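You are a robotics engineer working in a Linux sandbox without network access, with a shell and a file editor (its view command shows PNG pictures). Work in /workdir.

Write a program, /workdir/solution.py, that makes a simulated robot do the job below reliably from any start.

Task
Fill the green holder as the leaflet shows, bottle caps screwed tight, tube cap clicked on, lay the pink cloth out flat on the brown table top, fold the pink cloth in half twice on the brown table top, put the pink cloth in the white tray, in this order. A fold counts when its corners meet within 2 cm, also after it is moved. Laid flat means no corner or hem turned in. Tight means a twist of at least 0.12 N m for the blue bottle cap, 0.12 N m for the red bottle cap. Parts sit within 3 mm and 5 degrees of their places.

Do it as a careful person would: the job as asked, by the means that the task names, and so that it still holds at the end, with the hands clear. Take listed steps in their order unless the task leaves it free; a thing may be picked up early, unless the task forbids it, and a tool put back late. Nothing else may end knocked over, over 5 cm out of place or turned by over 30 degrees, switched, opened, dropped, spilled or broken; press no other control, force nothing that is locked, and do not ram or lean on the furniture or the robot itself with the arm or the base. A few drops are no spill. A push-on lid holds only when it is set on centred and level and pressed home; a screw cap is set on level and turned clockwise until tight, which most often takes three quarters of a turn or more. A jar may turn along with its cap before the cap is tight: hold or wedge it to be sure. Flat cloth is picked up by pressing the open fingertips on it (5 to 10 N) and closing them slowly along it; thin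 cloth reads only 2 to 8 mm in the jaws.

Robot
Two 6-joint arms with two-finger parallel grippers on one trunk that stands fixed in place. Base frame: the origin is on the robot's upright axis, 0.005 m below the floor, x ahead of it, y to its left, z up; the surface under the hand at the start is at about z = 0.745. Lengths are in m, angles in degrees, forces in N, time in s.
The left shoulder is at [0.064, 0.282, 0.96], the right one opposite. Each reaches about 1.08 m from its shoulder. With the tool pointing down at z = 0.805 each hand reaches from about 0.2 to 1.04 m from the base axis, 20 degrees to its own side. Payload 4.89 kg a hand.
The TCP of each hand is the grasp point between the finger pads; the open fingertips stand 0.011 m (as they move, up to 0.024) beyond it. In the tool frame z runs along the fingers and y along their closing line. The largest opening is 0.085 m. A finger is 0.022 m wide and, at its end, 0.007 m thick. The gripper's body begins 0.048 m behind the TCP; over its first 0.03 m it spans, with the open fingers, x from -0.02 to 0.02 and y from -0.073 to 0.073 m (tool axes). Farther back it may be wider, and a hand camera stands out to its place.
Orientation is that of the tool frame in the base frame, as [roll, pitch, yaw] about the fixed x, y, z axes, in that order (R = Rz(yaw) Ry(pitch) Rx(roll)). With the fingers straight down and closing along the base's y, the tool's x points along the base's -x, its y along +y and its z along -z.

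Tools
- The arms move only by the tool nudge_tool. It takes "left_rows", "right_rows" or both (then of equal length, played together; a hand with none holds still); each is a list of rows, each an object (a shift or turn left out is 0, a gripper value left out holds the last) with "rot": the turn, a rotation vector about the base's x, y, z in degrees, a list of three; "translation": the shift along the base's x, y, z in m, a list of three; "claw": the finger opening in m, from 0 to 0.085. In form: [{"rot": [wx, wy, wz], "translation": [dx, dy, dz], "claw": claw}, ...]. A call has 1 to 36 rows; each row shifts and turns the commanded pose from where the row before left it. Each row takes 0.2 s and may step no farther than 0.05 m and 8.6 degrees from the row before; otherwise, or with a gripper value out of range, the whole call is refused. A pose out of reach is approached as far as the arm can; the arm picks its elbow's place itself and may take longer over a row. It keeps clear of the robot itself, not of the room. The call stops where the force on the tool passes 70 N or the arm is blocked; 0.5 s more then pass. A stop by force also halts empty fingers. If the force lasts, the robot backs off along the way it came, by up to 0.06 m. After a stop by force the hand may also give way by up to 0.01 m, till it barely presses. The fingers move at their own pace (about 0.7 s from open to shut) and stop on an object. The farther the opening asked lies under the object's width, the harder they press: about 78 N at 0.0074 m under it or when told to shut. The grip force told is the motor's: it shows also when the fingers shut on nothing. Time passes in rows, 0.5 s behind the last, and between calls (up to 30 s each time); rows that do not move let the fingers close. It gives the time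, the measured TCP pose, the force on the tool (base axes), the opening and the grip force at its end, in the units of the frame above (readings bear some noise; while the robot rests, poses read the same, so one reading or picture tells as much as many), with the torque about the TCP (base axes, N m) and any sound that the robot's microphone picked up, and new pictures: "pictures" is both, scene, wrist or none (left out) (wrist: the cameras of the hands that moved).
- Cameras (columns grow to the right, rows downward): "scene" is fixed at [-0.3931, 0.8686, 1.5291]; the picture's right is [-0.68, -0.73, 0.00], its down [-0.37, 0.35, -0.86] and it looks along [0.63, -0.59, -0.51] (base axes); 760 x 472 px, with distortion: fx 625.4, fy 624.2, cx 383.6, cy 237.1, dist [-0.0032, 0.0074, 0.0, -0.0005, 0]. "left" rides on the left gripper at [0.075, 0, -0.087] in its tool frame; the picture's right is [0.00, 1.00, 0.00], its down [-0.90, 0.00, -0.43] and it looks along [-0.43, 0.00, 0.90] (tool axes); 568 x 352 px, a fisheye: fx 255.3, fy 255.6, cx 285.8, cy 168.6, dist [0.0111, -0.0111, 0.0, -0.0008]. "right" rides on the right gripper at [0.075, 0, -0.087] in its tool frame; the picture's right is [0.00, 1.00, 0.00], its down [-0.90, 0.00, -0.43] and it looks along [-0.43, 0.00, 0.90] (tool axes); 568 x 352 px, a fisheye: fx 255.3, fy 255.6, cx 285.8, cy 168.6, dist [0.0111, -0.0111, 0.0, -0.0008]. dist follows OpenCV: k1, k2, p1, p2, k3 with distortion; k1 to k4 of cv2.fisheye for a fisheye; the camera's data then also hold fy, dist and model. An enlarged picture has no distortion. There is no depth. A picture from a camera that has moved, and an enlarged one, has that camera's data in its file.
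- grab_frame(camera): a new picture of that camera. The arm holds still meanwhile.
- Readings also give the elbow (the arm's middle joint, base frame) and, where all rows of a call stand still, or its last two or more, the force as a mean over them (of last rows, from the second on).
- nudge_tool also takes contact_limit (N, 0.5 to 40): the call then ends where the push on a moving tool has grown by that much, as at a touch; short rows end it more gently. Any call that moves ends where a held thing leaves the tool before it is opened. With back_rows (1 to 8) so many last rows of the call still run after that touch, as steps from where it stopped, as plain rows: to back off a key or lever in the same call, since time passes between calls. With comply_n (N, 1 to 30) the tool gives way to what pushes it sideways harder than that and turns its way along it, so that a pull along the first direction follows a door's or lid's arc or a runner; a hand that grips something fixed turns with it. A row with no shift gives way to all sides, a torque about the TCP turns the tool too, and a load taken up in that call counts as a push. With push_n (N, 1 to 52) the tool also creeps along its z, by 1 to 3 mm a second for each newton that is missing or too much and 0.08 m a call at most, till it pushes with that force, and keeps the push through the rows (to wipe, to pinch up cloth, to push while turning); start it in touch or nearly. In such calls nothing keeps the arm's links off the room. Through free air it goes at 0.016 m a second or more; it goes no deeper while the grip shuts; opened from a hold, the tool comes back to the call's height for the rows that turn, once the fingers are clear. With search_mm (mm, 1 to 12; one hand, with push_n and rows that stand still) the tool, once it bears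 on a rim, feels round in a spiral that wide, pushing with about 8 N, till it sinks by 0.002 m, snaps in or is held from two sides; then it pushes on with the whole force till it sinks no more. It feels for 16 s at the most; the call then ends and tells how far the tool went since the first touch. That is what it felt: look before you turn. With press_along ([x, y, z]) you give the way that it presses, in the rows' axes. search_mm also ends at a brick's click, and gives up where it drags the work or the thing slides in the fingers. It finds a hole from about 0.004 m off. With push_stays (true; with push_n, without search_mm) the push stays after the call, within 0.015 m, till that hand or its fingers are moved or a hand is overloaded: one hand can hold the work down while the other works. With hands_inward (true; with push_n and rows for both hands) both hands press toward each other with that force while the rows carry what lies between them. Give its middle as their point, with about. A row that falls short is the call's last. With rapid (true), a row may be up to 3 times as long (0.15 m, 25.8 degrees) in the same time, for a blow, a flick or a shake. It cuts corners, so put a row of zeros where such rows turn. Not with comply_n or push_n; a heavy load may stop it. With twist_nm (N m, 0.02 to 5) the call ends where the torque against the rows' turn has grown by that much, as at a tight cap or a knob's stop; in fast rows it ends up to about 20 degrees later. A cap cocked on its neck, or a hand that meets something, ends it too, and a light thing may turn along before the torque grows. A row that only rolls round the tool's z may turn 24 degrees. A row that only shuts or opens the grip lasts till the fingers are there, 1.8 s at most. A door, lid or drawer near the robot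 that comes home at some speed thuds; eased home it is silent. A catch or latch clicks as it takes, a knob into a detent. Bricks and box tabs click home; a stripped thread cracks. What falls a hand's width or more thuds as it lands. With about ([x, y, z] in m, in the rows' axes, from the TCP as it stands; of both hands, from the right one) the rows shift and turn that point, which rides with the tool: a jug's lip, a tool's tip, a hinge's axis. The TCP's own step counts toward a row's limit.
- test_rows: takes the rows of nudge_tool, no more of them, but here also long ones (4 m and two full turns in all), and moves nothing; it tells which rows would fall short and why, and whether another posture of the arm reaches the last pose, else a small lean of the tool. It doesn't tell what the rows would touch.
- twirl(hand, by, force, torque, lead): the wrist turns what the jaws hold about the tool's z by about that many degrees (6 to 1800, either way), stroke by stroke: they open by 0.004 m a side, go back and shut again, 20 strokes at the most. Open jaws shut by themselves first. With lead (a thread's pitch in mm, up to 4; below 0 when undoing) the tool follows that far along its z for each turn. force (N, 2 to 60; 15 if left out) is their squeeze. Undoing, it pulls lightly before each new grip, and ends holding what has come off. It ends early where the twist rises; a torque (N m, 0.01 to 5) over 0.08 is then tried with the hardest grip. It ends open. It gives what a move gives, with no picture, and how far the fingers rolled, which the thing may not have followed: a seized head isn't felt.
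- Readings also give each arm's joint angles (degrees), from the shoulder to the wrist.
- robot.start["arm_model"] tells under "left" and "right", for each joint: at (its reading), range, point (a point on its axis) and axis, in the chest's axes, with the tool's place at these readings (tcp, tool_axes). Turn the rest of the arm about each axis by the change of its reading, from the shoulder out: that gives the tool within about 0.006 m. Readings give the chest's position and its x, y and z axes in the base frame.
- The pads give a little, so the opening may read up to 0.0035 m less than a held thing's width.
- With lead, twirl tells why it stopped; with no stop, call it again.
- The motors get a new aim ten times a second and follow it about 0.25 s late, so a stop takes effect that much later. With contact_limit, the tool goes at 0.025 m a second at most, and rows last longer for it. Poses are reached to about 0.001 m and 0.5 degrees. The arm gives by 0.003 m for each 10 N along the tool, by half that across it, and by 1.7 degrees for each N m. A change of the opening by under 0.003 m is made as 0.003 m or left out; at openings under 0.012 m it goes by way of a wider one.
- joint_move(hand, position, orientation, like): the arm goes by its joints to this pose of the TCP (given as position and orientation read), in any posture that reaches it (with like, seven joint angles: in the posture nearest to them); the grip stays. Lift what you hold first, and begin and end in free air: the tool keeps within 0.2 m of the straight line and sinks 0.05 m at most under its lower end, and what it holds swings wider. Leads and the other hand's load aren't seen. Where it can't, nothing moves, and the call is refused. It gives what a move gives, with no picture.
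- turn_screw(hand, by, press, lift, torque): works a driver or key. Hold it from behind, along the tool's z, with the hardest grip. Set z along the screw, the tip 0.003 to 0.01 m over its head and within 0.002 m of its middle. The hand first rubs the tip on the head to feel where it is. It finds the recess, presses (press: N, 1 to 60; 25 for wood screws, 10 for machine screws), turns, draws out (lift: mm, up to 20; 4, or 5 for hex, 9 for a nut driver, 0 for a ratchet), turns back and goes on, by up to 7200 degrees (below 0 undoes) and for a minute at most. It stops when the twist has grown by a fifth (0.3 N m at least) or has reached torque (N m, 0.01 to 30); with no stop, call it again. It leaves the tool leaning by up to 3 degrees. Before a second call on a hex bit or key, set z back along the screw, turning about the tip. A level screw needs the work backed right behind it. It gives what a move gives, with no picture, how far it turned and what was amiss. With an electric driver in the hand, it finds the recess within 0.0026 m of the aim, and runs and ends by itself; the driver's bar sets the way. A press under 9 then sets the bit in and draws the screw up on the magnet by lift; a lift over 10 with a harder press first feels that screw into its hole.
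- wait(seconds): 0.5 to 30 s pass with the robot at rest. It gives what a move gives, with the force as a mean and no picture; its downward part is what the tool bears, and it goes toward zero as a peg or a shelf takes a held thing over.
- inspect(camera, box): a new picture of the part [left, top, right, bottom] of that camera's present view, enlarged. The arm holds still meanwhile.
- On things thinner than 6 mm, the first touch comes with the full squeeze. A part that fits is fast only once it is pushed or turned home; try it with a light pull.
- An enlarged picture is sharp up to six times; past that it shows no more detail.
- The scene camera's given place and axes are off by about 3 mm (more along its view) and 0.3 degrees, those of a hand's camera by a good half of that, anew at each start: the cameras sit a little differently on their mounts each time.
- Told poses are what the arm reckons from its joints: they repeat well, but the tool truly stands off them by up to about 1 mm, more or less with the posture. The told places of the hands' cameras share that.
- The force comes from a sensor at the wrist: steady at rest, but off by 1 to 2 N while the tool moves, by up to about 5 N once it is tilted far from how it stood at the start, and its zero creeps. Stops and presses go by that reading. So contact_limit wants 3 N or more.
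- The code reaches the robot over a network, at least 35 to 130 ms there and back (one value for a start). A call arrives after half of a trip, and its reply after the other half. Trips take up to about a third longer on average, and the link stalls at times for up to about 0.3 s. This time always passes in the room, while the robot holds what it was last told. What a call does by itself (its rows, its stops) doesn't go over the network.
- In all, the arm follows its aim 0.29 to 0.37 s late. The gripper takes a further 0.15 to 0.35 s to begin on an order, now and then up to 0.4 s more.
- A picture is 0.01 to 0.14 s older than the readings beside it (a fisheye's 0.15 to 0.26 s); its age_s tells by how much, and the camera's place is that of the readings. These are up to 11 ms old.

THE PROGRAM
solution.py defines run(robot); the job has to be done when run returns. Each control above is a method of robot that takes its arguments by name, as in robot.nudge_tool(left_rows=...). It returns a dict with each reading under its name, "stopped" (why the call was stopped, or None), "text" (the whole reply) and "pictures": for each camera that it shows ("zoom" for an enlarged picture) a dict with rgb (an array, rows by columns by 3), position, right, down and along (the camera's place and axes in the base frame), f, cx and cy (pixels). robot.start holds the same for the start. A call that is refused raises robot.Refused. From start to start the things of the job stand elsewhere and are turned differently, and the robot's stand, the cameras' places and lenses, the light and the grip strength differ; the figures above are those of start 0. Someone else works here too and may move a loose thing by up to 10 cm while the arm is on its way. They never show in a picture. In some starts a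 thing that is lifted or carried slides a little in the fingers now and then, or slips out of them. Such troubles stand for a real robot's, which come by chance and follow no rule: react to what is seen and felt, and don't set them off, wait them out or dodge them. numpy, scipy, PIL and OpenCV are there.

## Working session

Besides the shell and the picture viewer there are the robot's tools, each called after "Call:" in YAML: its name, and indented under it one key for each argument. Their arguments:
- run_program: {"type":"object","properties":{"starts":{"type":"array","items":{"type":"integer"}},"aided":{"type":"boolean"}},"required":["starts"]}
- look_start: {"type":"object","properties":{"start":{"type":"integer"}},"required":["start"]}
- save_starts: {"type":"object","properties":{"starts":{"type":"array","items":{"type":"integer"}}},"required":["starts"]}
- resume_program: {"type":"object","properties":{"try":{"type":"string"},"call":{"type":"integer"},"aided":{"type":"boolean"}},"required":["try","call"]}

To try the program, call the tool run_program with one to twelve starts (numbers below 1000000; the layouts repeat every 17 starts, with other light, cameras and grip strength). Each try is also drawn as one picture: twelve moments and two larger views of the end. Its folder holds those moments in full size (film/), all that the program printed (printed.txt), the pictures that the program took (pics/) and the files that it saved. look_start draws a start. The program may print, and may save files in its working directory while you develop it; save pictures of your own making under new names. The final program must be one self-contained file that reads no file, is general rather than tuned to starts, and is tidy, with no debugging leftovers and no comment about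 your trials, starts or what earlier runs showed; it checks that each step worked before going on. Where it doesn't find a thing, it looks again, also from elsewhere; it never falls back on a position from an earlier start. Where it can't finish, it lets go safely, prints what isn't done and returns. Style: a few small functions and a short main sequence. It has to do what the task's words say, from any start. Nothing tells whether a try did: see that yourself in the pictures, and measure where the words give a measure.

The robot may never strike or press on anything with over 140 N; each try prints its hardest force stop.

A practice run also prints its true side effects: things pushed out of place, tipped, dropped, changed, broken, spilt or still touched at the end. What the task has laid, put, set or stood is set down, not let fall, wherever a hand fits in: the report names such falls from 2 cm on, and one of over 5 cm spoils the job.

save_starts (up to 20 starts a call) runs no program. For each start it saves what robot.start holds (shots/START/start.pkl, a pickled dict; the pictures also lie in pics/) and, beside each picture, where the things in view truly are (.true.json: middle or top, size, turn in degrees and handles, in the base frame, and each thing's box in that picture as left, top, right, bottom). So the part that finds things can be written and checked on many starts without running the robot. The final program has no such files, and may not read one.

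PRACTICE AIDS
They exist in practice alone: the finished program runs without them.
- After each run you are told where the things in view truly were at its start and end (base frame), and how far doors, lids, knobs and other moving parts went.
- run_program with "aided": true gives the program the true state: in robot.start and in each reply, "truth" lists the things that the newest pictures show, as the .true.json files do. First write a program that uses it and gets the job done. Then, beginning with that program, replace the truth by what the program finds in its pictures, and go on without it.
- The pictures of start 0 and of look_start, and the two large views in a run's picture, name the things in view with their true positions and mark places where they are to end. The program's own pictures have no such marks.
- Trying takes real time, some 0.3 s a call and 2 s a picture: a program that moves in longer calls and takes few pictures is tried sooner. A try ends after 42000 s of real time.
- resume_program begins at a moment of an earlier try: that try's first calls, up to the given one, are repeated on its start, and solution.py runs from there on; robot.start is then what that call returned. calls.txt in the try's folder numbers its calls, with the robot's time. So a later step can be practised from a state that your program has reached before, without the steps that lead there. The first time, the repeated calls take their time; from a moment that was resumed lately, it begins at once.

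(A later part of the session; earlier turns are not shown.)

```bash
cd /workdir && cat src/10_motion.py src/60_cloth.py
```

```text
"""Fill the wiping-kit holder, then spread the pink cloth, fold it twice and lay it in the tray."""
import contextlib
import functools
import itertools
from dataclasses import dataclass

import cv2
import numpy as np
from scipy import ndimage
from scipy.optimize import least_squares, minimize
from scipy.spatial import ConvexHull, KDTree
from scipy.spatial.transform import Rotation

HANDS = ("left", "right")
X, Y, Z = np.eye(3)
DOWN = np.diag([-1.0, 1.0, -1.0])
OPEN = 0.085


class Trouble(Exception):
    """A step did not work out."""


# ---------------------------------------------------------------- geometry

def unit(v):
    v = np.asarray(v, float)
    return v / np.maximum(np.linalg.norm(v, axis=-1, keepdims=True), 1e-12)


def norm(v):
    return np.linalg.norm(v, axis=-1)


def turn(axis, degrees):
    return Rotation.from_rotvec(unit(axis) * np.radians(degrees)).as_matrix()


def rotvec(matrix):
    return Rotation.from_matrix(matrix).as_rotvec(degrees=True)


def heading(v):
    return np.degrees(np.arctan2(v[1], v[0]))


def level(degrees):
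    return np.array([np.cos(np.radians(degrees)), np.sin(np.radians(degrees)), 0.0])


def wrap(degrees, period=360):
    return (degrees + period / 2) % period - period / 2


def at_height(point, z):
    return np.array([point[0], point[1], z])


class Pose:
    """A rigid frame: position p and rotation matrix R."""

    def __init__(self, p=(0, 0, 0), R=None):
        self.p = np.array(p, float)
        self.R = np.eye(3) if R is None else np.array(R, float)

    def __matmul__(self, other):
        return Pose(self(other.p), self.R @ other.R)

    def __call__(self, points):
        return np.asarray(points, float) @ self.R.T + self.p

    def inv(self):
        return Pose(-self.p @ self.R, self.R.T)

    def shifted(self, by):
        return Pose(self.p + by, self.R)

    def varied(self, step):
        """Shifted by step[:3] and turned about its origin by the rotation vector step[3:]."""
        return Pose(self.p + step[:3], Rotation.from_rotvec(step[3:]).as_matrix() @ self.R)

    def toward(self, other, share):
        spin = Rotation.from_matrix(other.R @ self.R.T).as_rotvec()
        return self.varied(np.r_[other.p - self.p, spin] * share)


def hand_down(point, camera_side, lean=0.0):
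    """Fingers down at a point, the camera toward a heading; lean tips the wrist away from the camera."""
    return Pose(point, turn(Z, camera_side + 180) @ turn(Y, lean) @ DOWN)


# ---------------------------------------------------------------- arms

class Arm:
    """Closed-form reach and wrist roll of one arm, with the elbow up."""

    def __init__(self, model, chest):
        points, axes = np.array(model["point"]) + chest, np.array(model["axis"])
        gap = lambda a, b, axis: norm(np.cross(b - a, unit(axis)))
        self.base = at_height(points[0], points[1][2])
        self.longest = gap(points[1], points[3], axes[1]) + gap(points[3], points[4], axes[1])
        self.offset = (points[5] - self.base) @ unit(axes[1])
        self.wrist = gap(points[5], points[6], axes[6])
        self.flange = gap(points[5], model["tcp"] + chest, axes[5])
        self.table = None

    def wrist_links(self, p, along):
        """The axis of the middle wrist joint, and the three wrist joints' places up to the forearm's end."""
        centre = p - self.flange * along
        out = centre - self.base
        across = level(heading(out) + 90 - np.degrees(np.arcsin(np.clip(self.offset / norm(out[:2]), -1, 1))))
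        axis = np.cross(along, across)
        return axis, centre - np.cumsum([0 * Z, self.wrist * unit(axis), self.offset * across], axis=0)

    def wrist_points(self, pose):
        """Points all round the wrist's housings."""
        joints = self.wrist_links(pose.p, pose.R[:, 2])[1]
        line = np.linspace(joints[:-1], joints[1:], 5).reshape(-1, 1, 3)
        return (line + 0.062 * unit(list(itertools.product((-1, 0, 1), repeat=3)))).reshape(-1, 3)

    def roll(self, pose):
        back = -self.wrist_links(pose.p, pose.R[:, 2])[0]
        return np.degrees(np.arctan2(np.cross(back, pose.R[:, 0]) @ pose.R[:, 2], back @ pose.R[:, 0]))

    def reaches(self, pose):
        """Whether the pose is in reach, with the wrist short of the wall at the table's right end."""
        axis, joints = self.wrist_links(pose.p, pose.R[:, 2])
        if self.table and self.table.inv()(joints)[:, 1].min() < -0.515:
            return False
        return 0.2 < norm(joints[2] - self.base) < self.longest - 0.006 and norm(axis) > 0.35 and abs(self.roll(pose)) < 171

    def within_reach(self, pose):
        """The pose, drawn toward the arm's base if it lies too far out."""
        for _ in range(3):
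            excess = norm(self.wrist_links(pose.p, pose.R[:, 2])[1][2] - self.base) - self.longest + 0.004
            if excess > 0:
                pose = pose.shifted(unit(at_height(self.base - pose.p, 0)) * excess)
        return pose

    def between(self, start, end, share):
        """A pose on the way from start to end that keeps the wrist roll inside its range."""
        p = start.p + (end.p - start.p) * share
        along = unit(start.R[:, 2] * (1 - share) + end.R[:, 2] * share)
        roll = self.roll(start) * (1 - share) + self.roll(end) * share
        x = turn(along, roll) @ -unit(self.wrist_links(p, along)[0])
        return Pose(p, np.c_[x, np.cross(along, x), along])


def resample(paths, step, degrees):
    """Spread rows evenly over dense paths (one per hand), so that no row is longer than asked."""
    lengths = [[max(norm(b.p - a.p) / step, norm(rotvec(b.R @ a.R.T)) / degrees)
                for a, b in zip(path, path[1:])] for path in paths.values()]
    run = np.r_[0, np.cumsum(np.max(lengths, axis=0) + 1e-9)]
    marks = np.interp(np.linspace(0, run[-1], int(np.ceil(run[-1])) + 1), run, np.arange(len(run)))
    index = np.minimum(marks.astype(int), len(run) - 2)
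    return {hand: [path[i].toward(path[i + 1], mark - i) for i, mark in zip(index, marks)]
            for hand, path in paths.items()}


def rows_along(path):
    return [{"translation": (b.p - a.p).tolist(), "rot": rotvec(b.R @ a.R.T).tolist()} for a, b in zip(path, path[1:])]


class Rig:
    """The robot with its latest readings, and moves given as poses."""

    def __init__(self, robot):
        self.robot = robot
        self.reading = dict(robot.start)
        chest = np.array(robot.start["chest position"])
        self.arm = {hand: Arm(robot.start["arm_model"][hand], chest) for hand in HANDS}
        self.mount, self.browns, self.heard, self.strength = {hand: Pose() for hand in HANDS}, {}, "", 0.0

    def call(self, control, **arguments):
        reply = getattr(self.robot, control)(**arguments)
        self.reading.update(reply)
        self.heard += str(reply.get("heard", ""))
        self.strength = max(self.strength, *(self.reading[hand + "_grip_force"] for hand in HANDS))
        return reply

    def pose(self, hand):
        angles = self.reading[hand + "_orientation"]
        return Pose(self.reading[hand + "_position"], Rotation.from_euler("xyz", angles, degrees=True).as_matrix())

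    def width(self, hand):
        return self.reading[hand + "_gripper_width"]

    def rows(self, rows, **options):
        """Play rows for one or both hands; tells why they were stopped, or None."""
        for first in range(0, max(map(len, rows.values())), 36):
            part = {hand + "_rows": each[first:first + 36] for hand, each in rows.items()}
            reply = self.call("nudge_tool", **part, **options)
            if reply["stopped"] or "out of reach" in reply["text"]:
                return reply["stopped"] or "out of reach"
        return None

    def follow(self, paths, step=0.045, degrees=8.0, claw=None, rest=0, **options):
        """Run the hands together through dense lists of poses, from where they stand."""
        paths = resample({hand: [self.pose(hand)] + list(path) for hand, path in paths.items()}, step, degrees)
        rows = {hand: rows_along([start, *map(self.arm[hand].within_reach, way)]) + [{}] * rest
                for hand, (start, *way) in paths.items()}
        if claw is not None:
            for each in rows.values():
                each[0]["claw"] = float(min(claw, OPEN))
        return self.rows(rows, **options)

    def route(self, hand, *stops):
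        legs = zip((self.pose(hand),) + stops, stops)
        return [self.arm[hand].between(a, b, share) for a, b in legs for share in np.linspace(0, 1, 13)[1:]]

    def move(self, hand, *stops, **options):
        return self.follow({hand: self.route(hand, *stops)}, **options)

    def move_both(self, stops, **options):
        return self.follow({hand: self.route(hand, *each) for hand, each in stops.items()}, **options)

    def shift(self, hand, by, **options):
        return self.follow({hand: [self.pose(hand).shifted(by)]}, **options)

    def can_move(self, stops):
        """Whether the arms would get through the poses, with arms and hands clear of each other."""
        routes = {hand: self.route(hand, *each) for hand, each in stops.items()}
        pairs = zip(*(routes.get(hand, itertools.repeat(self.pose(hand))) for hand in HANDS))
        if min(hand_gap(left.inv() @ right) for left, right in pairs) < 0.006:
            return False
        skip = 4 if max(map(len, stops.values())) <= 12 else 6
        rows = {hand + "_rows": rows_along(([self.pose(hand)] + route)[::skip]) for hand, route in routes.items()}
        try:
            return "fall short" not in self.robot.test_rows(**rows)["text"]
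        except self.robot.Refused:
            return False

    def grip(self, hands, width, **options):
        return self.rows({hand: [{"claw": float(np.clip(width, 0, OPEN))}] for hand in hands}, **options)


# ---------------------------------------------------------------- the cloth's outline

SIDE = 0.3


@dataclass
class Corner:
    """A pointed place of the outline, with the straight stretches that leave it."""
    p: np.ndarray
    inward: np.ndarray
    angle: float = 90.0
    blunt: float = 0.0
    runs: tuple = ()
    index: int = 0

    @property
    def flaw(self):
        return abs(self.angle - 85) / 12 + self.blunt / 0.006 + sum(20 / len(run) for run in self.runs)


class Outline:
    """The cloth's edge as seen from above: anticlockwise points a millimetre apart."""

    def __init__(self, points):
        if np.sum(np.cross(points, np.roll(points, -1, axis=0))[:, 2]) < 0:
            points = points[::-1]
        loop = ndimage.gaussian_filter1d(points, 1.0, axis=0, mode="wrap")
        loop = np.r_[loop, loop[:1]]
        run = np.r_[0, np.cumsum(norm(np.diff(loop, axis=0)))]
        self.points = np.stack([np.interp(np.arange(0, run[-1], 0.001), run, axis) for axis in loop.T], axis=1)
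        moments = cv2.moments(np.float32(self.points[:, :2] * 1000))
        self.open = moments["m00"] * 1e-6 / SIDE ** 2
        self.centre = np.r_[np.array([moments["m10"], moments["m01"]]) / moments["m00"] / 1000, points[0, 2]]
        self.corners = self.find_corners()

    def box(self, table):
        """The frame and the two side lengths of the tightest rectangle round it, turned least from the table's."""
        middle, _, angle = cv2.minAreaRect(np.float32(self.points[:, :2]))
        frame = Pose(at_height(middle, table.p[2]), turn(Z, wrap(angle - heading(table.R[:, 0]), 90)) @ table.R)
        return frame, np.ptp(frame.inv()(self.points), axis=0)[:2]

    def tips(self, table):
        """The four outermost points, as [near, far] pairs for the left and for the right hand."""
        local = self.box(table)[0].inv()(self.points)
        return {hand: np.array([at_height(self.points[np.argmax(local @ (x, y, 0))], table.p[2]) for x in (-1, 1)])
                for hand, y in zip(HANDS, (1, -1))}

    def missing(self, *tips):
        """How much of a square corner's point is missing at the bluntest of some tips."""
        ways = [unit(at_height(tip - self.centre, 0)) for tip in tips]
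        ends = [self.points[(self.points - tip) @ way > -0.015] @ np.cross(Z, way) for tip, way in zip(tips, ways)]
        return max(0, max(map(np.ptp, ends)) / 2 - 0.015)

    def find_corners(self):
        ahead, behind = (unit(np.roll(self.points, n, axis=0) - self.points) for n in (-14, 14))
        bend = 180 - np.degrees(np.arctan2(np.cross(ahead, behind)[:, 2], np.sum(ahead * behind, axis=1))) % 360
        peaks = np.flatnonzero((bend > 40) & (bend == ndimage.maximum_filter1d(bend, 21, mode="wrap")))
        return sorted((self.corner_at(index) for index in peaks), key=lambda corner: corner.flaw)

    def corner_at(self, index):
        legs = [self.points[(index + way * np.arange(320)) % len(self.points)] for way in (1, -1)]
        ways = [unit(leg[18:26].mean(axis=0) - leg[4:12].mean(axis=0)) for leg in legs]
        feet = [leg[4:26].mean(axis=0) for leg in legs]
        along = np.linalg.lstsq(np.c_[ways[0], -ways[1]], feet[1] - feet[0], rcond=None)[0]
        blunt = norm(self.points - feet[0] - along[0] * ways[0]).min()
        point = feet[0] + along[0] * ways[0] if blunt < 0.004 else self.points[index]
        angle = np.degrees(np.arccos(np.clip(ways[0] @ ways[1], -1, 1)))
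        return Corner(point, unit(ways[0] + ways[1]), angle, blunt, tuple(straight_part(leg) for leg in legs), index)

    def whole_edges(self):
        """Pairs of square corners, anticlockwise, with a straight side of the cloth between them; the best first."""
        found = []
        for a, b in itertools.permutations([corner for corner in self.corners if 55 < corner.angle < 112], 2):
            side = np.roll(self.points, -a.index, axis=0)[:(b.index - a.index) % len(self.points)]
            bow, short = norm(np.cross(side - a.p, unit(b.p - a.p))).max(), SIDE - norm(b.p - a.p)
            if bow < 0.025 and -0.02 < short < 0.04:
                found.append((a.flaw + b.flaw + max(short, 0) / 0.015 + bow / 0.01, a, b))
        return [pair for _, *pair in sorted(found, key=lambda each: each[0])]


def straight_part(leg):
    """The start of a stretch of outline, up to its first kink or clear bend."""
    index = np.arange(16, len(leg) - 10)
    before, after = unit(leg[index] - leg[index - 10]), unit(leg[index + 10] - leg[index])
    overall = unit(leg[index] - leg[0])
    ends = (np.sum(before * after, axis=1) < np.cos(np.radians(24))) | (np.sum(overall * after, axis=1) < np.cos(np.radians(32)))
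    return leg[:index[ends.argmax()] + 5] if ends.any() else leg


def cloth_in(view, z):
    pink = cv2.morphologyEx(view.mask("pink").astype(np.uint8), cv2.MORPH_OPEN, np.ones((3, 3), np.uint8))
    found = outlines(pink, 400)
    if not found:
        raise Trouble("the pink cloth was not found")
    return Outline(view.on_plane(found[0], z + 0.002))
```

```bash
cd /workdir && cat src/70_spread.py src/20_vision.py
```

```text
# ---------------------------------------------------------------- handling the cloth

FRONT = -0.348
LANE = -0.02
PINCH = 0.04
LAYER = 0.0007
INSET = 0.032
ROUNDS = 40
FLAT = 0.95
BLUNT = 0.007
DIAGONAL = SIDE * 2 ** 0.5
# Ways of the fingertips in the table's frame, as (x, y, z) or (x, z).
TRAILING = ((-0.21, 0.07, 0.43), (-0.205, -0.04, 0.345), (-0.18, -0.35, 0.04))
OVER_EDGE = ((-0.25, 0.31), (FRONT - 0.052, 0.3), (FRONT - 0.042, 0.05), (-0.2, 0.035))
TOWARD_ROBOT = ((-0.12, 0.32), (0.0, 0.31), (-0.02, 0.25), (-0.26, 0.04), (FRONT + 0.038, 0.004))


def at_least(pose, z):
    return pose.shifted(Z * max(0, z - pose.p[2]))


def apart(poses, by, up):
    """The hands' poses, lifted and drawn away from each other."""
    middle = np.mean([pose.p for pose in poses.values()], axis=0)
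    return {hand: pose.shifted(unit(at_height(pose.p - middle, 0)) * by + Z * up) for hand, pose in poses.items()}


def park(rig, scene, *hands):
    aside = {"left": 0.36, "right": -0.36}
    clear = apart({hand: at_least(rig.pose(hand), scene.z + 0.17) for hand in HANDS}, 0.06, 0)
    rig.move_both({hand: (clear[hand], hand_down(scene.table([-0.33, aside[hand], 0.25]), 180)) for hand in hands})


def look_down(rig, scene, hand, target, height, radius):
    rig.move(hand, at_least(rig.pose(hand), scene.z + 0.12), viewpoint(rig.arm[hand], target, height), claw=OPEN, rest=1)
    return picture(rig, hand, ring(target, radius))


def see_cloth(rig, scene, hand="left", whole=True, at=(-0.16, LANE)):
    """The cloth's outline from above; from higher up if it does not show."""
    view = look_down(rig, scene, hand, scene.table([*at, 0]), 0.38, 0.25)
    with contextlib.suppress(Trouble):
        outline = cloth_in(view, scene.z)
        if not whole or view.holds(view.pixels(outline.points)).all():
            return outline
    return cloth_in(look_down(rig, scene, hand, scene.table([*at, 0]), 0.5, 0.45), scene.z)


def stance(rig, scene, hand, point, side):
    """The most upright pose with the fingertips at a point and the camera to a side, and what it costs."""
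    for lean in (0, 10, -10, 20, -20, 30, -30, 40, -40):
        pose = hand_down(point, side, lean)
        pose = pose.shifted(0.009 * abs(np.sin(np.radians(lean))) * Z - pose.R[:, 2] * fingertip(0))
        if rig.arm[hand].reaches(pose) and all(scene.clearance(pose(hand_points(each))) > 0.005 for each in (PINCH, 0)):
            return pose, abs(lean) + abs(rig.arm[hand].roll(pose)) / 20
    return None, np.inf


def courses(rig, scene, marks):
    """Poses for the hands through marks {hand: (fingertip point, heading of the pinched ridge)}; None if there are none."""
    options = {hand: [] for hand in marks[0]}
    for hand, flip in itertools.product(options, (0, 180)):
        poses, costs = zip(*(stance(rig, scene, hand, mark[hand][0], mark[hand][1] + flip) for mark in marks))
        if np.isfinite(sum(costs)):
            rolls = [rig.arm[hand].roll(pose) for pose in (rig.pose(hand),) * holds_cloth(rig, hand) + poses]
            options[hand] += [(np.mean(costs), poses)] * bool(np.all(abs(np.diff(rolls)) < 160))
    for choice in sorted(itertools.product(*options.values()), key=lambda choice: sum(cost for cost, _ in choice)):
        ways = {hand: poses for hand, (_, poses) in zip(options, choice)}
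        if gets_through(rig, scene, ways):
            return ways
    return None


def approach(rig, scene, ways):
    """The stops by which the empty hands come to hover where their ways begin: they line up before they close in."""
    poses = {hand: way[0] for hand, way in ways.items()}
    return {hand: (rig.pose(hand),) * 4 if holds_cloth(rig, hand) else
            (at_least(rig.pose(hand), scene.z + 0.12), rig.arm[hand].within_reach(wide), pose.shifted(Z * 0.08), pose.shifted(Z * 0.03))
            for (hand, pose), wide in zip(poses.items(), apart(poses, max(0, 0.11 - spacing(poses) / 2), 0.13).values())}


def spacing(poses):
    return norm(np.ptp([pose.p for pose in poses.values()], axis=0))


def gets_through(rig, scene, ways):
    return rig.can_move({hand: (*stops, *ways[hand]) for hand, stops in approach(rig, scene, ways).items()})


def holds_cloth(rig, *hands):
    return all(LAYER < rig.width(hand) < 0.014 for hand in hands)


def touch_down(rig, scene, ways, opening):
    """Bring the empty hands down to where their ways begin; tells which hands these are."""
    if not ways:
        raise Trouble("the hands cannot get at the cloth")
    poses = {hand: way[0] for hand, way in ways.items() if not holds_cloth(rig, hand)}
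    if rig.move_both({hand: stops for hand, stops in approach(rig, scene, ways).items() if hand in poses}, claw=opening):
        raise Trouble("the hands were stopped on their way to the cloth")
    rig.follow({hand: [pose.shifted(Z * 0.001)] for hand, pose in poses.items()}, step=0.005, contact_limit=8)
    return list(poses)


def squeeze(rig, hands):
    """Ease and shut again those jaws that have stalled short of their full force."""
    for _ in range(3):
        weak = [hand for hand in hands if rig.reading[hand + "_grip_force"] < 0.7 * rig.strength]
        if weak:
            rig.rows({hand: [{"claw": max(0.0035, rig.width(hand) + 0.001)}, {"claw": 0.0}] for hand in weak})


def pinch(rig, scene, ways, inward=None):
    """Press the open fingertips on the cloth, shut them along it and lift it a little; a hand that misses goes inward."""
    for _ in range(3 if inward else 1):
        hands = touch_down(rig, scene, ways, PINCH)
        closing = [{}] * 3 + [{"claw": PINCH * share} for share in (3 / 4, 2 / 4, 1 / 4, 0)] + [{}] * 3
        rig.rows({hand: closing for hand in hands}, push_n=7)
        squeeze(rig, hands)
        rig.follow({hand: [rig.pose(hand).shifted(Z * 0.015)] for hand in hands}, step=0.01, claw=0)
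        thin = [hand for hand in hands if rig.width(hand) < 2 * LAYER]
        if not thin:
            return
        rig.grip(thin, PINCH)
        ways = inward and {hand: [way[0].shifted(inward[hand] * 0.01), *way[1:]] for hand, way in ways.items()}
    raise Trouble("the cloth was not caught")


def draw(rig, ways, part=slice(None), **options):
    """Take the pinched cloth along a part of the ways."""
    stopped = rig.move_both({hand: way[part] for hand, way in ways.items()}, **options)
    if not holds_cloth(rig, *ways):
        raise Trouble("the cloth has slipped out")
    if stopped and "contact_limit" not in options:
        raise Trouble("the hands were stopped: " + stopped)


def smooth_off(rig, scene, *hands):
    """Open the fingers while they press on the cloth, so that they spread the pinched ridge again."""
    rig.rows({hand: [{}] * 2 + [{"claw": (PINCH + 0.005) * share} for share in (1 / 3, 2 / 3, 1)] for hand in hands}, push_n=5)
    rig.follow({hand: [at_least(rig.pose(hand), scene.z + 0.09)] for hand in hands}, step=0.02)


def put_down(rig, scene):
    """Trail what a hand still holds of the cloth onto the free part of the table, and take the hands away."""
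    for last, hand in enumerate(sorted(HANDS, key=lambda hand: holds_cloth(rig, hand))):
        if last and holds_cloth(rig, hand):
            way = [hand_down(scene.table(place), 180) for place in ((-0.21, 0.14, 0.36), (-0.19, -0.17, 0.045))]
            rig.move(hand, at_least(rig.pose(hand), scene.z + 0.15), *way, step=0.03)
        rig.grip([hand], PINCH)
        park(rig, scene, hand)


def abreast(scene, x, y, z, span, ridges, yaw=0.0):
    """A mark for both hands side by side, at a place in the table's frame."""
    frame = scene.table @ Pose([x, y, z], turn(Z, yaw))
    return {hand: (frame(Y * sign * span / 2), heading(frame.R[:, 0]) - sign * ridges) for hand, sign in zip(HANDS, (1, -1))}


def laying_marks(scene, grasp, ridges, places, span, y):
    """From a grasp up to the first place with the cloth slack, and then through all places with the hands a span apart."""
    left, right = (scene.table.inv()(grasp[hand][0]) for hand in HANDS)
    slack, (x, z) = min(norm(left - right), span) - 0.035, places[0]
    halfway = abreast(scene, *((left + right)[:2] / 4 + (x / 2, y / 2)), 0.17, slack, ridges, wrap(heading(left - right) - 90) / 2)
    return [grasp, halfway, abreast(scene, x, y, z, slack, ridges)] + [abreast(scene, x, y, z, span, ridges) for x, z in places]


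def lay_out(rig, scene, grasp, ridges, places, span, y=LANE):
    """Lift the cloth by two points, pull it taut between them and draw it through places onto the table."""
    for twists in sorted(itertools.product(*([0] if holds_cloth(rig, hand) else [0, 30, -30, 60, -60] for hand in HANDS)), key=norm):
        twisted = {hand: (grasp[hand][0], grasp[hand][1] + twist) for hand, twist in zip(HANDS, twists)}
        ways = courses(rig, scene, laying_marks(scene, twisted, ridges, places, span, y))
        if ways:
            break
    pinch(rig, scene, ways, {hand: level(ridge) for hand, (_, ridge) in grasp.items()})
    draw(rig, ways, slice(1, 3))
    draw(rig, ways, slice(3, 4), step=0.004, contact_limit=4)
    short = {hand: rig.pose(hand).p - way[3].p + unit(way[2].p - way[3].p) * 0.001 for hand, way in ways.items()}
    draw(rig, {hand: [pose.shifted(short[hand]) for pose in way] for hand, way in ways.items()}, slice(4, None), step=0.03)


def at_corner(corner):
    return corner.p + corner.inward * INSET, heading(corner.inward)


def lay_by_edge(rig, scene, a, b):
    """Lay the cloth out by the corners of one side: up over the table's edge, or toward the robot."""
    if unit(b.p - a.p) @ scene.table.R[:, 1] > -0.3:
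        lay_out(rig, scene, {"left": at_corner(b), "right": at_corner(a)}, 135, OVER_EDGE + ((-0.045, 0.004),), SIDE - 0.015)
    else:
        lay_out(rig, scene, {"left": at_corner(a), "right": at_corner(b)}, 45, TOWARD_ROBOT, SIDE - 0.015)
    smooth_off(rig, scene, *HANDS)


def held_point(rig, scene):
    return rig.pose("right")(Z * fingertip(0)), heading(scene.table.R[:, 1])


def trail(rig, scene, corners):
    """Hang the cloth from the right hand by one of some corners and trail it sideways onto the table; gives its far tip."""
    park(rig, scene, "left")
    along, ways = heading(scene.table.R[:, 1]), None
    for corner in sorted(corners, key=lambda corner: scene.table.inv()(at_corner(corner)[0])[0] < FRONT + 0.015):
        point, ridge = at_corner(corner)
        marks = [(point, ridge), (at_height(point, scene.z + 0.15), along + wrap(ridge - along) / 2)]
        ways = courses(rig, scene, [{"right": mark} for mark in marks + [(scene.table(place), along) for place in TRAILING]])
        if ways:
            break
    pinch(rig, scene, ways, ways and {"right": corner.inward})
    draw(rig, ways, slice(1, 3), rest=3)
    draw(rig, ways, slice(3, None), step=0.03)
    return max(see_cloth(rig, scene, whole=False).corners, key=lambda corner: norm(corner.p - held_point(rig, scene)[0]))


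def trail_by_corner(rig, scene, corners):
    """Trail the cloth, again and again by the tip that hung lowest, till its length shows that a corner is held."""
    for _ in range(4):
        tip = trail(rig, scene, corners)
        if norm(tip.p - held_point(rig, scene)[0]) > 0.265:
            return tip
        put_down(rig, scene)
        corners = sorted(see_cloth(rig, scene).corners, key=lambda corner: -corner.p @ scene.table.R[:, 1])
    raise Trouble("no corner of the cloth was caught")


def shake_out(rig, scene, outline, skip):
    """Keep one corner in the right hand, and find the next one by way of a smooth triangle."""
    spots = outline.corners + [Corner(outline.centre - Y * INSET, Y)]
    run = max(trail_by_corner(rig, scene, np.roll(spots, -skip)).runs, key=len)
    point = run[min(len(run) - 15, 60)]
    inward = unit(at_height(held_point(rig, scene)[0] - point, 0))
    grasp = {"left": (point + inward * INSET, heading(inward)), "right": held_point(rig, scene)}
    lay_out(rig, scene, grasp, 90, OVER_EDGE + ((-0.06, 0.035),), 0.38, LANE - 0.05)
    smooth_off(rig, scene, "left")
    held = held_point(rig, scene)
    misplaced = lambda corner: max(0.04, abs(norm(corner.p - held[0]) - (SIDE - INSET))) * 2 + corner.p @ scene.table.R[:, 0]
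    corner = min(see_cloth(rig, scene, whole=False).corners, key=lambda corner: misplaced(corner) + 0.01 * corner.flaw)
    lay_out(rig, scene, {"left": at_corner(corner), "right": held}, 45, TOWARD_ROBOT, SIDE - 0.015)
    smooth_off(rig, scene, *HANDS)


def diagonals(tips):
    """Both diagonals as (left end, right end), the shorter one first."""
    return sorted(zip(tips["left"], tips["right"][::-1]), key=lambda ends: norm(ends[0] - ends[1]))


def stretch(rig, scene, outline, left, right):
    """Draw two opposite corners apart under the shut fingertips, which squares the cloth, and stroke their points flat."""
    outward = {"left": unit(left - right), "right": unit(right - left)}
    spots = {hand: end - outward[hand] * 0.024 for hand, end in zip(HANDS, (left, right))}
    touch_down(rig, scene, courses(rig, scene, [{hand: (spot, heading(spot - rig.arm[hand].base)) for hand, spot in spots.items()}]), 0)
    each = (DIAGONAL + 0.004 - norm(left - right)) / 2
    rig.rows({hand: [{}] * 2 + [{"translation": (outward[hand] * each / 4).tolist()}] * 4 for hand in HANDS},
             push_n=5, press_along=[0, 0, -1])
    for hand, end in zip(HANDS, (left, right)):
        stroke = [Z * 0.003] + [outward[hand] * (0.018 + outline.missing(end)) / 3] * 3 + [Z * -0.003]
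        rig.rows({hand: [{"translation": shift.tolist()} for shift in stroke]})
    rig.follow({hand: [at_least(rig.pose(hand), scene.z + 0.09)] for hand in HANDS}, step=0.02)


def spread_cloth(rig, scene):
    """Lay the cloth out till its whole square shows; a bent point is stroked out, and if that is no help all begins anew."""
    reached, bent, failed = 0.0, 0, 0
    for attempt in range(ROUNDS):
        park(rig, scene, "right")
        outline = see_cloth(rig, scene)
        edges = outline.whole_edges() if outline.open > min(reached + 0.05, 0.75) else []
        short, long = diagonals(outline.tips(scene.table))
        skew, missing = norm(np.subtract(*long)) - norm(np.subtract(*short)), outline.missing(*short, *long)
        square = len(edges) >= 4 and outline.open > 0.84 and missing < BLUNT
        if square and outline.open > FLAT - 0.001 * attempt and skew < 0.007 + 0.0002 * attempt:
            return outline
        reached, bent = outline.open, bent + (outline.open > 0.75 and not square)
        try:
            if not edges or bent > 4 or failed > 1:
                reached, bent = 0.0, 0
                shake_out(rig, scene, outline, failed)
            elif square or (bent % 2 == 0 and outline.open > 0.84 and BLUNT <= missing < 0.02):
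                stretch(rig, scene, outline, *(short if square or outline.missing(*short) >= BLUNT else long))
            else:
                lay_by_edge(rig, scene, *edges[failed % len(edges)])
            failed = 0
        except Trouble as trouble:
            print("Trying again:", trouble)
            put_down(rig, scene)
            failed += 1
    raise Trouble("the pink cloth does not lie flat")


# ---------------------------------------------------------------- pictures

# Hues as (log red/green, log blue/green), counted from the hue of the brown table top; shade deepens them.
HUES = {"brown": [(0, 0), (-0.04, 0.06)], "white": [(-0.22, 0.24), (-0.17, 0.13), (-0.28, 0.08)],
        "pink": [(0.03, 0.32), (0.1, 0.23)], "yellow": [(-0.06, -0.55), (0, -1.1)], "orange": [(0.48, -0.62), (0.5, -1.0)],
        "red": [(0.5, 0.2), (0.85, -0.15), (0.92, -0.55)], "purple": [(0.08, 0.7), (0.33, 1.05)],
        "blue": [(-0.52, 0.65), (-0.7, 0.85)], "teal": [(-0.83, 0.28)], "green": [(-0.55, -0.05), (-0.95, -0.3)]}
COLOURS = list(HUES) + ["black"]
CAMERA = Pose([0.075, 0, -0.087], np.c_[Y, unit([-0.9026, 0, -0.4305]), unit([-0.4305, 0, 0.9026])])
FREE_VIEW = 17.0


class View:
    """An enlarged (distortion-free) picture of a hand camera, with the colour of each pixel."""

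    def __init__(self, rig, hand, picture):
        self.mount, self.hand = rig.mount, hand
        self.tool, self.opening = rig.pose(hand), rig.width(hand)
        axes = np.c_[picture["right"], picture["down"], picture["along"]]
        self.told = Pose(picture["position"], Rotation.from_matrix(axes).as_matrix())
        self.f, self.middle = picture["f"], np.array([picture["cx"], picture["cy"]])
        self.rgb = np.asarray(picture["rgb"], np.float32)
        self.shape = self.rgb.shape[:2]
        self.hidden = shadow(self, self.tool, fingers(self.opening))
        self.classify(rig.browns)

    @property
    def camera(self):
        return self.told @ self.mount[self.hand]

    def classify(self, browns):
        logs = np.log(cv2.GaussianBlur(self.rgb, (0, 0), 1.0) + 4)
        tones = np.dstack([logs[..., [0, 2]] - logs[..., [1]], logs.mean(axis=2)])
        some = tones[::4, ::4][self.hidden[::4, ::4] == 0]
        brown = browns.get(self.hand, np.array([0.2, -0.28, 4.5]))
        for reach in (0.1, 0.08) if self.hand in browns else (0.2, 0.14, 0.1, 0.08):
            near = (norm(some[:, :2] - brown[:2]) < reach) & (some[:, 2] > 3.7)
            if near.mean() > 0.06:
                brown = np.median(some[near], axis=0)
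        if near.mean() > 0.35:
            browns[self.hand] = brown
        self.hue, self.light = np.float32(tones - brown)[..., :2], tones[..., 2] - brown[2]
        gaps = [np.min([norm(self.hue - np.float32(hue)) for hue in hues], axis=0) for hues in HUES.values()]
        self.colours = np.argmin(gaps, axis=0)
        dark = self.light < np.where(self.mask("white"), -0.55, -1.0)
        self.colours[dark & self.mask("brown", "white", "pink")] = COLOURS.index("black")

    def mask(self, *names):
        return np.isin(self.colours, [COLOURS.index(name) for name in names])

    def pixels(self, points):
        local = self.camera.inv()(points)
        return local[..., :2] / np.maximum(local[..., 2:], 1e-3) * self.f + self.middle

    def on_plane(self, pixels, z):
        camera = self.camera
        rays = np.c_[(np.reshape(pixels, (-1, 2)) - self.middle) / self.f, np.ones(np.size(pixels) // 2)] @ camera.R.T
        return camera.p + rays * (z - camera.p[2]) / np.minimum(rays[:, 2:], -0.02)

    def holds(self, pixels, margin=2):
        return np.all((pixels >= margin) & (pixels < np.array(self.shape[::-1]) - 1 - margin), axis=-1)


def picture(rig, hand, points):
    """An enlarged picture that takes in the given points, as far as the camera sees them."""
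    lens = rig.robot.start["pictures"][hand]
    local = (rig.pose(hand) @ CAMERA).inv()(points)
    angle = np.minimum(np.arctan2(norm(local[:, :2]), local[:, 2]), 1.0)
    spots = unit(local[:, :2]) * angle[:, None] * lens["f"] + [lens["cx"], lens["cy"]]
    size = np.array(lens["rgb"].shape[1::-1])
    low = np.clip(spots.min(axis=0), 0, size - 60)
    high = np.clip(spots.max(axis=0), low + 60, size)
    reply = rig.call("inspect", camera=hand, box=[int(v) for v in (*low, *high)])
    return View(rig, hand, reply["pictures"]["zoom"])


def ring(centre, radius):
    return np.array([centre + radius * level(angle) for angle in range(0, 360, 30)])


def viewpoint(arm, target, height, side=180.0):
    """A reachable hand pose whose camera sees the target, clear of the fingers, from about overhead."""
    for back in np.arange(0, 0.6, 0.02):
        eye = target + height * Z + back * unit(at_height(arm.base - target, 0))
        along = unit(target - eye)
        right = unit(np.cross(along, level(side)))
        pose = Pose(eye, turn(right, -FREE_VIEW) @ np.c_[right, np.cross(along, right), along]) @ CAMERA.inv()
        if arm.reaches(pose):
            return pose
    raise Trouble("a place to look at is out of reach")


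def outlines(mask, least):
    """Outer contours of the mask's patches of at least so many pixels, the largest first."""
    found = cv2.findContours(mask.astype(np.uint8), cv2.RETR_EXTERNAL, cv2.CHAIN_APPROX_NONE)[0]
    found = sorted(found, key=cv2.contourArea, reverse=True)
    return [each[:, 0].astype(float) for each in found if cv2.contourArea(each) >= least]
```

```bash
cd /workdir && python3 cs.py '096*' | cut -c1-220; ls runs | tail -15
```

```text
096_start136 [0.7621 KIT@168 0.31e0 SHAKE 0.40e0 0.41e1 0.69e1 EDGE 0.91e4 STR 0.96e4 FLAT@232(skew -8) 0.49e2 
     @245 fold1 [[1,0,7],[-8,0,2]] near [-0.3559  0.0946] w0.0022,0.0022 0.18e0 0.25e0 
     @262 fold2 [[3,4,-6],[2,6,-1],[-2,-5,3],[-2,-4,5]] max 14 [-0.3211  0.0879] sb0.5 sb0.0 L37 slid22 0.25e0 spineTrue [90.6 88.7] 0.25e0 w0.0065,0.0032 !th were caught 0.24e0 SHAKE 0.15e0 0.33e0 0.46e0 0.43e0 0.88e4 S
     @422 fold1 [[-6,-2,12],[-2,-1,2]] near [-0.3583  0.0963] w0.0025,0.0022 0.17e0 0.26e0 
     @439 fold2 [[-6,-1,-4],[-2,2,-3],[8,-1,1],[1,0,5]] max 15 [-0.309   0.0946] sb5.0 sb2.0 L32 slid42 0.26e0 spineFalse [88.2 82.4] !ers slid apart 0.25e0 SHAKE 0.13e0 0.26e0 0.30e0 0.28e1 0.31e2 EDGE 0.29e0 SHAKE
096_start145 [0.8045 KIT@167 0.30e0 SHAKE 0.39e0 0.52e2 0.69e1 EDGE 0.90e4 STR 0.95e4 STR 0.97e4 STR 0.98e4 STR 0.98e4 FLAT@270(skew 3) 0.50e2 
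     @283 fold1 [[-2,1,1],[-2,2,6]] near [-0.3605  0.0959] w0.0021,0.0023 0.18e0 0.26e0 
     @299 fold2 [[4,7,-3],[-1,2,-1],[-1,-5,1],[-2,-3,2]] max 14 [-0.3177  0.1025] sb2.5 sb4.0 L37 slid52 0.27e0 spineFalse [87.8 81. ] !ers slid apart 0.26e0 SHAKE 0.13e0 0.26e0 0.17e0 0.30e0 0.27e0 !t at the cloth 0.30e
     @533 fold1 [[32,0,2],[0,6,1]] near [-0.3474  0.0951] w0.0016,0.0021 0.22e0 0.27e0 
     @549 fold2 [[-34,-7,-23],[-28,51,4],[89,-93,7],[-27,49,12]] max 186 [-0.3384  0.0334] sb7.5 sb0.0 !th do not meet 0.27e0 SHAKE 0.22e0 0.32e0 0.32e0
096_start149 [0.8127 KIT@170 0.27e0 SHAKE 0.28e0 0.31e0 0.26e0 SHAKE 0.31e1 0.41e0 0.79e2 EDGE 0.85e3 STR 0.86e3 EDGE 0.91e4 STR 0.94e4 STR 0.94e4 STR 0.98e4 FLAT@324(skew 2) 0.49e2 
     @337 fold1 [[-2,-1,8],[-6,-1,2]] near [-0.3601  0.0961] w0.002,0.002 0.18e0 0.26e0 
     @353 fold2 [[1,-1,-3],[3,3,-1],[1,3,1],[-5,-4,2]] max 12 [-0.3136  0.107 ] sb9.5 sb3.5 L42 slid41 0.25e0 spineFalse [88.5 82.1] !ers slid apart 0.25e0 SHAKE 0.29e0 0.35e1 0.43e2 EDGE 0.51e2 EDGE 0.95e4 STR 0.97e4 ST
     @485 fold1 [[3,-1,6],[2,1,2]] near [-0.3616  0.0951] w0.002,0.002 0.20e0 0.25e0 
     @501 fold2 [[-2,-1,-5],[1,2,-5],[1,1,2],[1,-1,8]] max 13 [-0.3478  0.0979] sb2.0 sb6.0 0.25e0 w0.002,0.0024 !th were caught 0.25e0 SHAKE
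096_start150 [0.8575 KIT@171 0.27e0 SHAKE 0.28e1 0.31e0 0.87e4 STR 0.88e4 0.88e4 STR 0.93e2 0.93e4 STR 0.97e4 0.96e4 FLAT@255(skew -3) 0.49e2 
     @268 fold1 [[-5,4,7],[-1,0,12]] near [-0.3619  0.0973] w0.002,0.002 0.17e0 0.25e0 
     @284 fold2 [[0,4,-5],[-3,-4,1],[3,-2,1],[0,2,3]] max 10 [-0.3164  0.0903] sb2.5 sb2.5 L37 slid41 0.25e0 spineFalse [88.5 81.9] !ers slid apart 0.25e0 SHAKE 0.16e0 0.30e0 0.55e0 0.52e1 0.89e4 STR 0.93e4 STR 0.97e4 FL
     @397 fold1 [[0,-1,13],[-4,0,1]] near [-0.3584  0.0969] w0.0025,0.002 0.20e0 0.26e0 
     @413 fold2 [[1,2,-3],[6,6,-3],[-2,-3,-2],[-5,-5,9]] max 20 [-0.3565  0.0909] sb1.5 sb1.5 0.26e0 w0.0035,0.0027 !th were caught 0.26e0 0.26e0 SHAKE 0.24e0 !t at the cloth 0.31e0 SHAKE 0.32e0 0.66e2 !t at the cloth 0.
096_start152 [0.9132 KIT@167 0.29e0 SHAKE 0.33e0 0.42e1 0.92e4 STR 0.96e4 STR 0.98e4 FLAT@230(skew 11) 0.49e2 
     @243 fold1 [[-5,1,2],[-6,0,12]] near [-0.3604  0.0982] w0.0024,0.0024 0.17e0 0.25e0 
     @259 fold2 [[6,8,-4],[-2,0,-1],[-3,-5,3],[0,-3,3]] max 17 [-0.322   0.0873] sb0.0 sb1.5 L36 slid46 0.26e0 spineFalse [88.2 80.7] !ers slid apart 0.26e0 SHAKE 0.11e0 0.19e0 0.30e0 0.37e0 0.89e4 STR 0.95e4 STR 0.95e4 
     @386 fold1 [[-4,0,1],[-15,5,16]] near [-0.3559  0.0975] w0.002,0.0024 0.20e0 0.24e0 
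     @402 fold2 [[4,5,-12],[-8,-1,-3],[3,-1,7],[0,-2,8]] max 22 [-0.3636  0.0871] sb4.0 sb0.0 0.24e0 w0.0048,0.0041 0.23e0 
     @438 tray [[12,6,-10],[-5,-1,-8],[-2,-1,7],[-5,-3,10]] max 28 [-0.2174 -0.2482] sb0.0 sb0.0
096_start153 [0.7623 KIT@168 0.31e0 SHAKE 0.25e1 0.40e1 0.42e0 SHAKE 0.25e0 0.21e0 0.34e0 0.47e1 0.90e4 EDGE 0.85e2 STR 0.86e3 EDGE !t at the cloth 0.86e3 EDGE 0.91e6 STR 0.96e4 STR 0.96e4 STR 0.98e4 FLAT@375(skew -4) 0.
     @388 fold1 [[-4,-2,1],[2,-3,0]] near [-0.3592  0.097 ] w0.0023,0.002 0.18e0 0.25e0 
     @405 fold2 [[-5,-2,0],[1,4,0],[5,0,0],[-1,-2,1]] max 9 [-0.3155  0.0979] sb0.0 sb9.5 L37 slid12 0.25e0 spineTrue [92.  90.2] 0.25e0 w0.0036,0.0023 !th were caught 0.25e0 0.25e0 SHAKE 0.13e0 0.20e0 0.17e0 0.22e0 0.35
096_start154 [0.9093 KIT@207 0.20e0 SHAKE 0.31e0 !t at the cloth 0.38e0 SHAKE 0.37e0 0.47e0 0.40e0 SHAKE 0.41e0 0.53e1 0.81e1 EDGE 0.81e2 EDGE 0.90e4 STR 0.93e4 STR 0.95e4 STR 0.96e4 FLAT@365(skew 17) 0.49e1 
     @378 fold1 [[-10,0,6],[-28,-2,17]] near [-0.3545  0.0965] w0.002,0.0023 0.17e0 0.28e0 
     @394 fold2 [[8,5,-9],[-18,-12,-3],[10,3,4],[1,4,7]] max 32 [-0.3219  0.0652] sb1.0 sb12.0 !th do not meet 0.27e0 SHAKE 0.21e0 0.27e0 0.39e0 0.52e1 0.69e2 EDGE 0.91e4 STR 0.97e4 STR 0.97e4 FLAT@498(skew 7) 0.49e2 
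     @511 fold1 [[-3,-3,1],[0,0,1]] near [-0.3612  0.0902] w0.0023,0.0023 0.17e0 0.25e0 
     @527 fold2 [[-1,3,-3],[-1,1,0],[1,-1,1],[2,-4,1]] max 9 [-0.31    0.1028] sb4.0 sb4.0 L37 slid10 0.24e0 spineTrue [90.2 90.7] 0.24e0 w0.0044,0.004 0.25e0 
     @574 tray [[3,1,-2],[0,2,0],[-3,-2,2],[0,-1,1]] max 8 [-0.2305 -0.2507] sb1.0 sb1.5
096_start155 [0.8329 KIT@169 0.34e0 SHAKE 0.35e0 0.61e1 0.87e4 STR 0.95e4 FLAT@228(skew -4) 0.50e2 
     @241 fold1 [[-5,0,6],[-5,4,3]] near [-0.3573  0.0957] w0.0021,0.0021 0.17e0 0.26e0 
     @257 fold2 [[3,5,-4],[-4,-1,-1],[3,-2,2],[-3,-1,3]] max 11 [-0.3159  0.0917] sb4.0 sb27.5 !th do not meet 0.25e0 SHAKE 0.23e0 0.27e0 0.52e0 0.51e1 0.82e3 EDGE 0.84e3 EDGE 0.87e4 STR 0.94e4 STR 0.95e4 FLAT@385(skew 3
     @398 fold1 [[-3,0,12],[1,-4,0]] near [-0.3583  0.0967] w0.0024,0.0021 0.18e0 0.27e0 
     @415 fold2 [[-11,-21,-5],[7,7,0],[8,17,1],[-4,-3,5]] max 42 [-0.3074  0.1061] sb0.0 sb15.0 !th do not meet 0.27e0 SHAKE 0.14e0 0.27e0 0.33e0 0.53e2 0.50e2 EDGE
096_start156 [0.7820 KIT@167 0.27e0 SHAKE 0.41e0 0.41e0 0.91e4 STR 0.98e4 FLAT@220(skew -2) 0.50e2 
     @233 fold1 [[2,-3,12],[-2,-2,9]] near [-0.3566  0.0953] w0.0024,0.0024 0.17e0 0.25e0 
     @250 fold2 [[-2,1,-6],[0,2,-2],[2,-1,1],[0,-3,7]] max 14 [-0.3209  0.0897] sb2.5 sb3.0 L38 slid7 0.25e0 spineTrue [89.2 89.7] 0.25e0 w0.0048,0.0037 0.31e0 
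     @298 tray [[79,29,19],[-11,-6,-7],[-25,-11,-7],[-43,-12,-6]] max 131 [-0.1857 -0.2361] !th do not meet 0.18e0 0.30e0 SHAKE 0.27e0 0.34e0 0.50e1 EDGE 0.53e0 SHAKE 0.44e0 0.50e0 0.71e0 SHAKE 0.28e0 0.47e1 0.91e2 EDGE 
096_start157 [0.8563 KIT@167 0.32e0 SHAKE 0.29e0 0.61e3 !t at the cloth 0.31e0 SHAKE 0.19e0 0.24e0 0.34e1 0.53e1 0.85e2 EDGE 0.85e3 EDGE 0.90e4 STR 0.95e4 STR 0.96e4 STR 0.98e4 FLAT@334(skew -6) 0.48e2 
     @347 fold1 [[-3,-14,6],[1,-1,2]] near [-0.3629  0.0903] w0.0024,0.002 0.17e0 0.25e0 
     @363 fold2 [[1,5,-3],[-1,4,-1],[-1,-1,0],[1,-7,5]] max 14 [-0.318   0.0944] sb0.0 sb0.5 L41 slid16 0.25e0 spineTrue [90.4 89.6] 0.25e0 w0.004,0.0036 0.25e0 
     @409 tray [[4,4,-2],[-2,6,-2],[0,-3,-1],[-1,-8,4]] max 15 [-0.2238 -0.2506] sb0.0 sb0.5
096_start158 [0.8251 KIT@341 !way the cloth.
096_start159 [0.8049 KIT@174 0.29e0 SHAKE 0.39e0 0.60e1 0.76e3 EDGE 0.83e2 EDGE 0.87e4 STR 0.95e4 FLAT@264(skew -12) 0.48e2 
     @277 fold1 [[1,3,3],[4,1,2]] near [-0.3607  0.0951] w0.002,0.002 0.17e0 0.25e0 
     @293 fold2 [[-1,2,-3],[-2,-5,-1],[1,0,0],[1,3,5]] max 10 [-0.3177  0.0947] sb3.5 sb4.0 L37 slid11 0.25e0 spineTrue [90.4 89.6] 0.24e0 w0.0036,0.0096 0.25e0 
     @339 tray [[10,5,-1],[8,-3,1],[-8,-1,-1],[-10,-1,2]] max 21 [-0.2391 -0.2519] sb1.5 sb0.0
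093_start149
094_start10
095_start10
096_start136
096_start145
096_start149
096_start150
096_start152
096_start153
096_start154
096_start155
096_start156
096_start157
096_start158
096_start159
```

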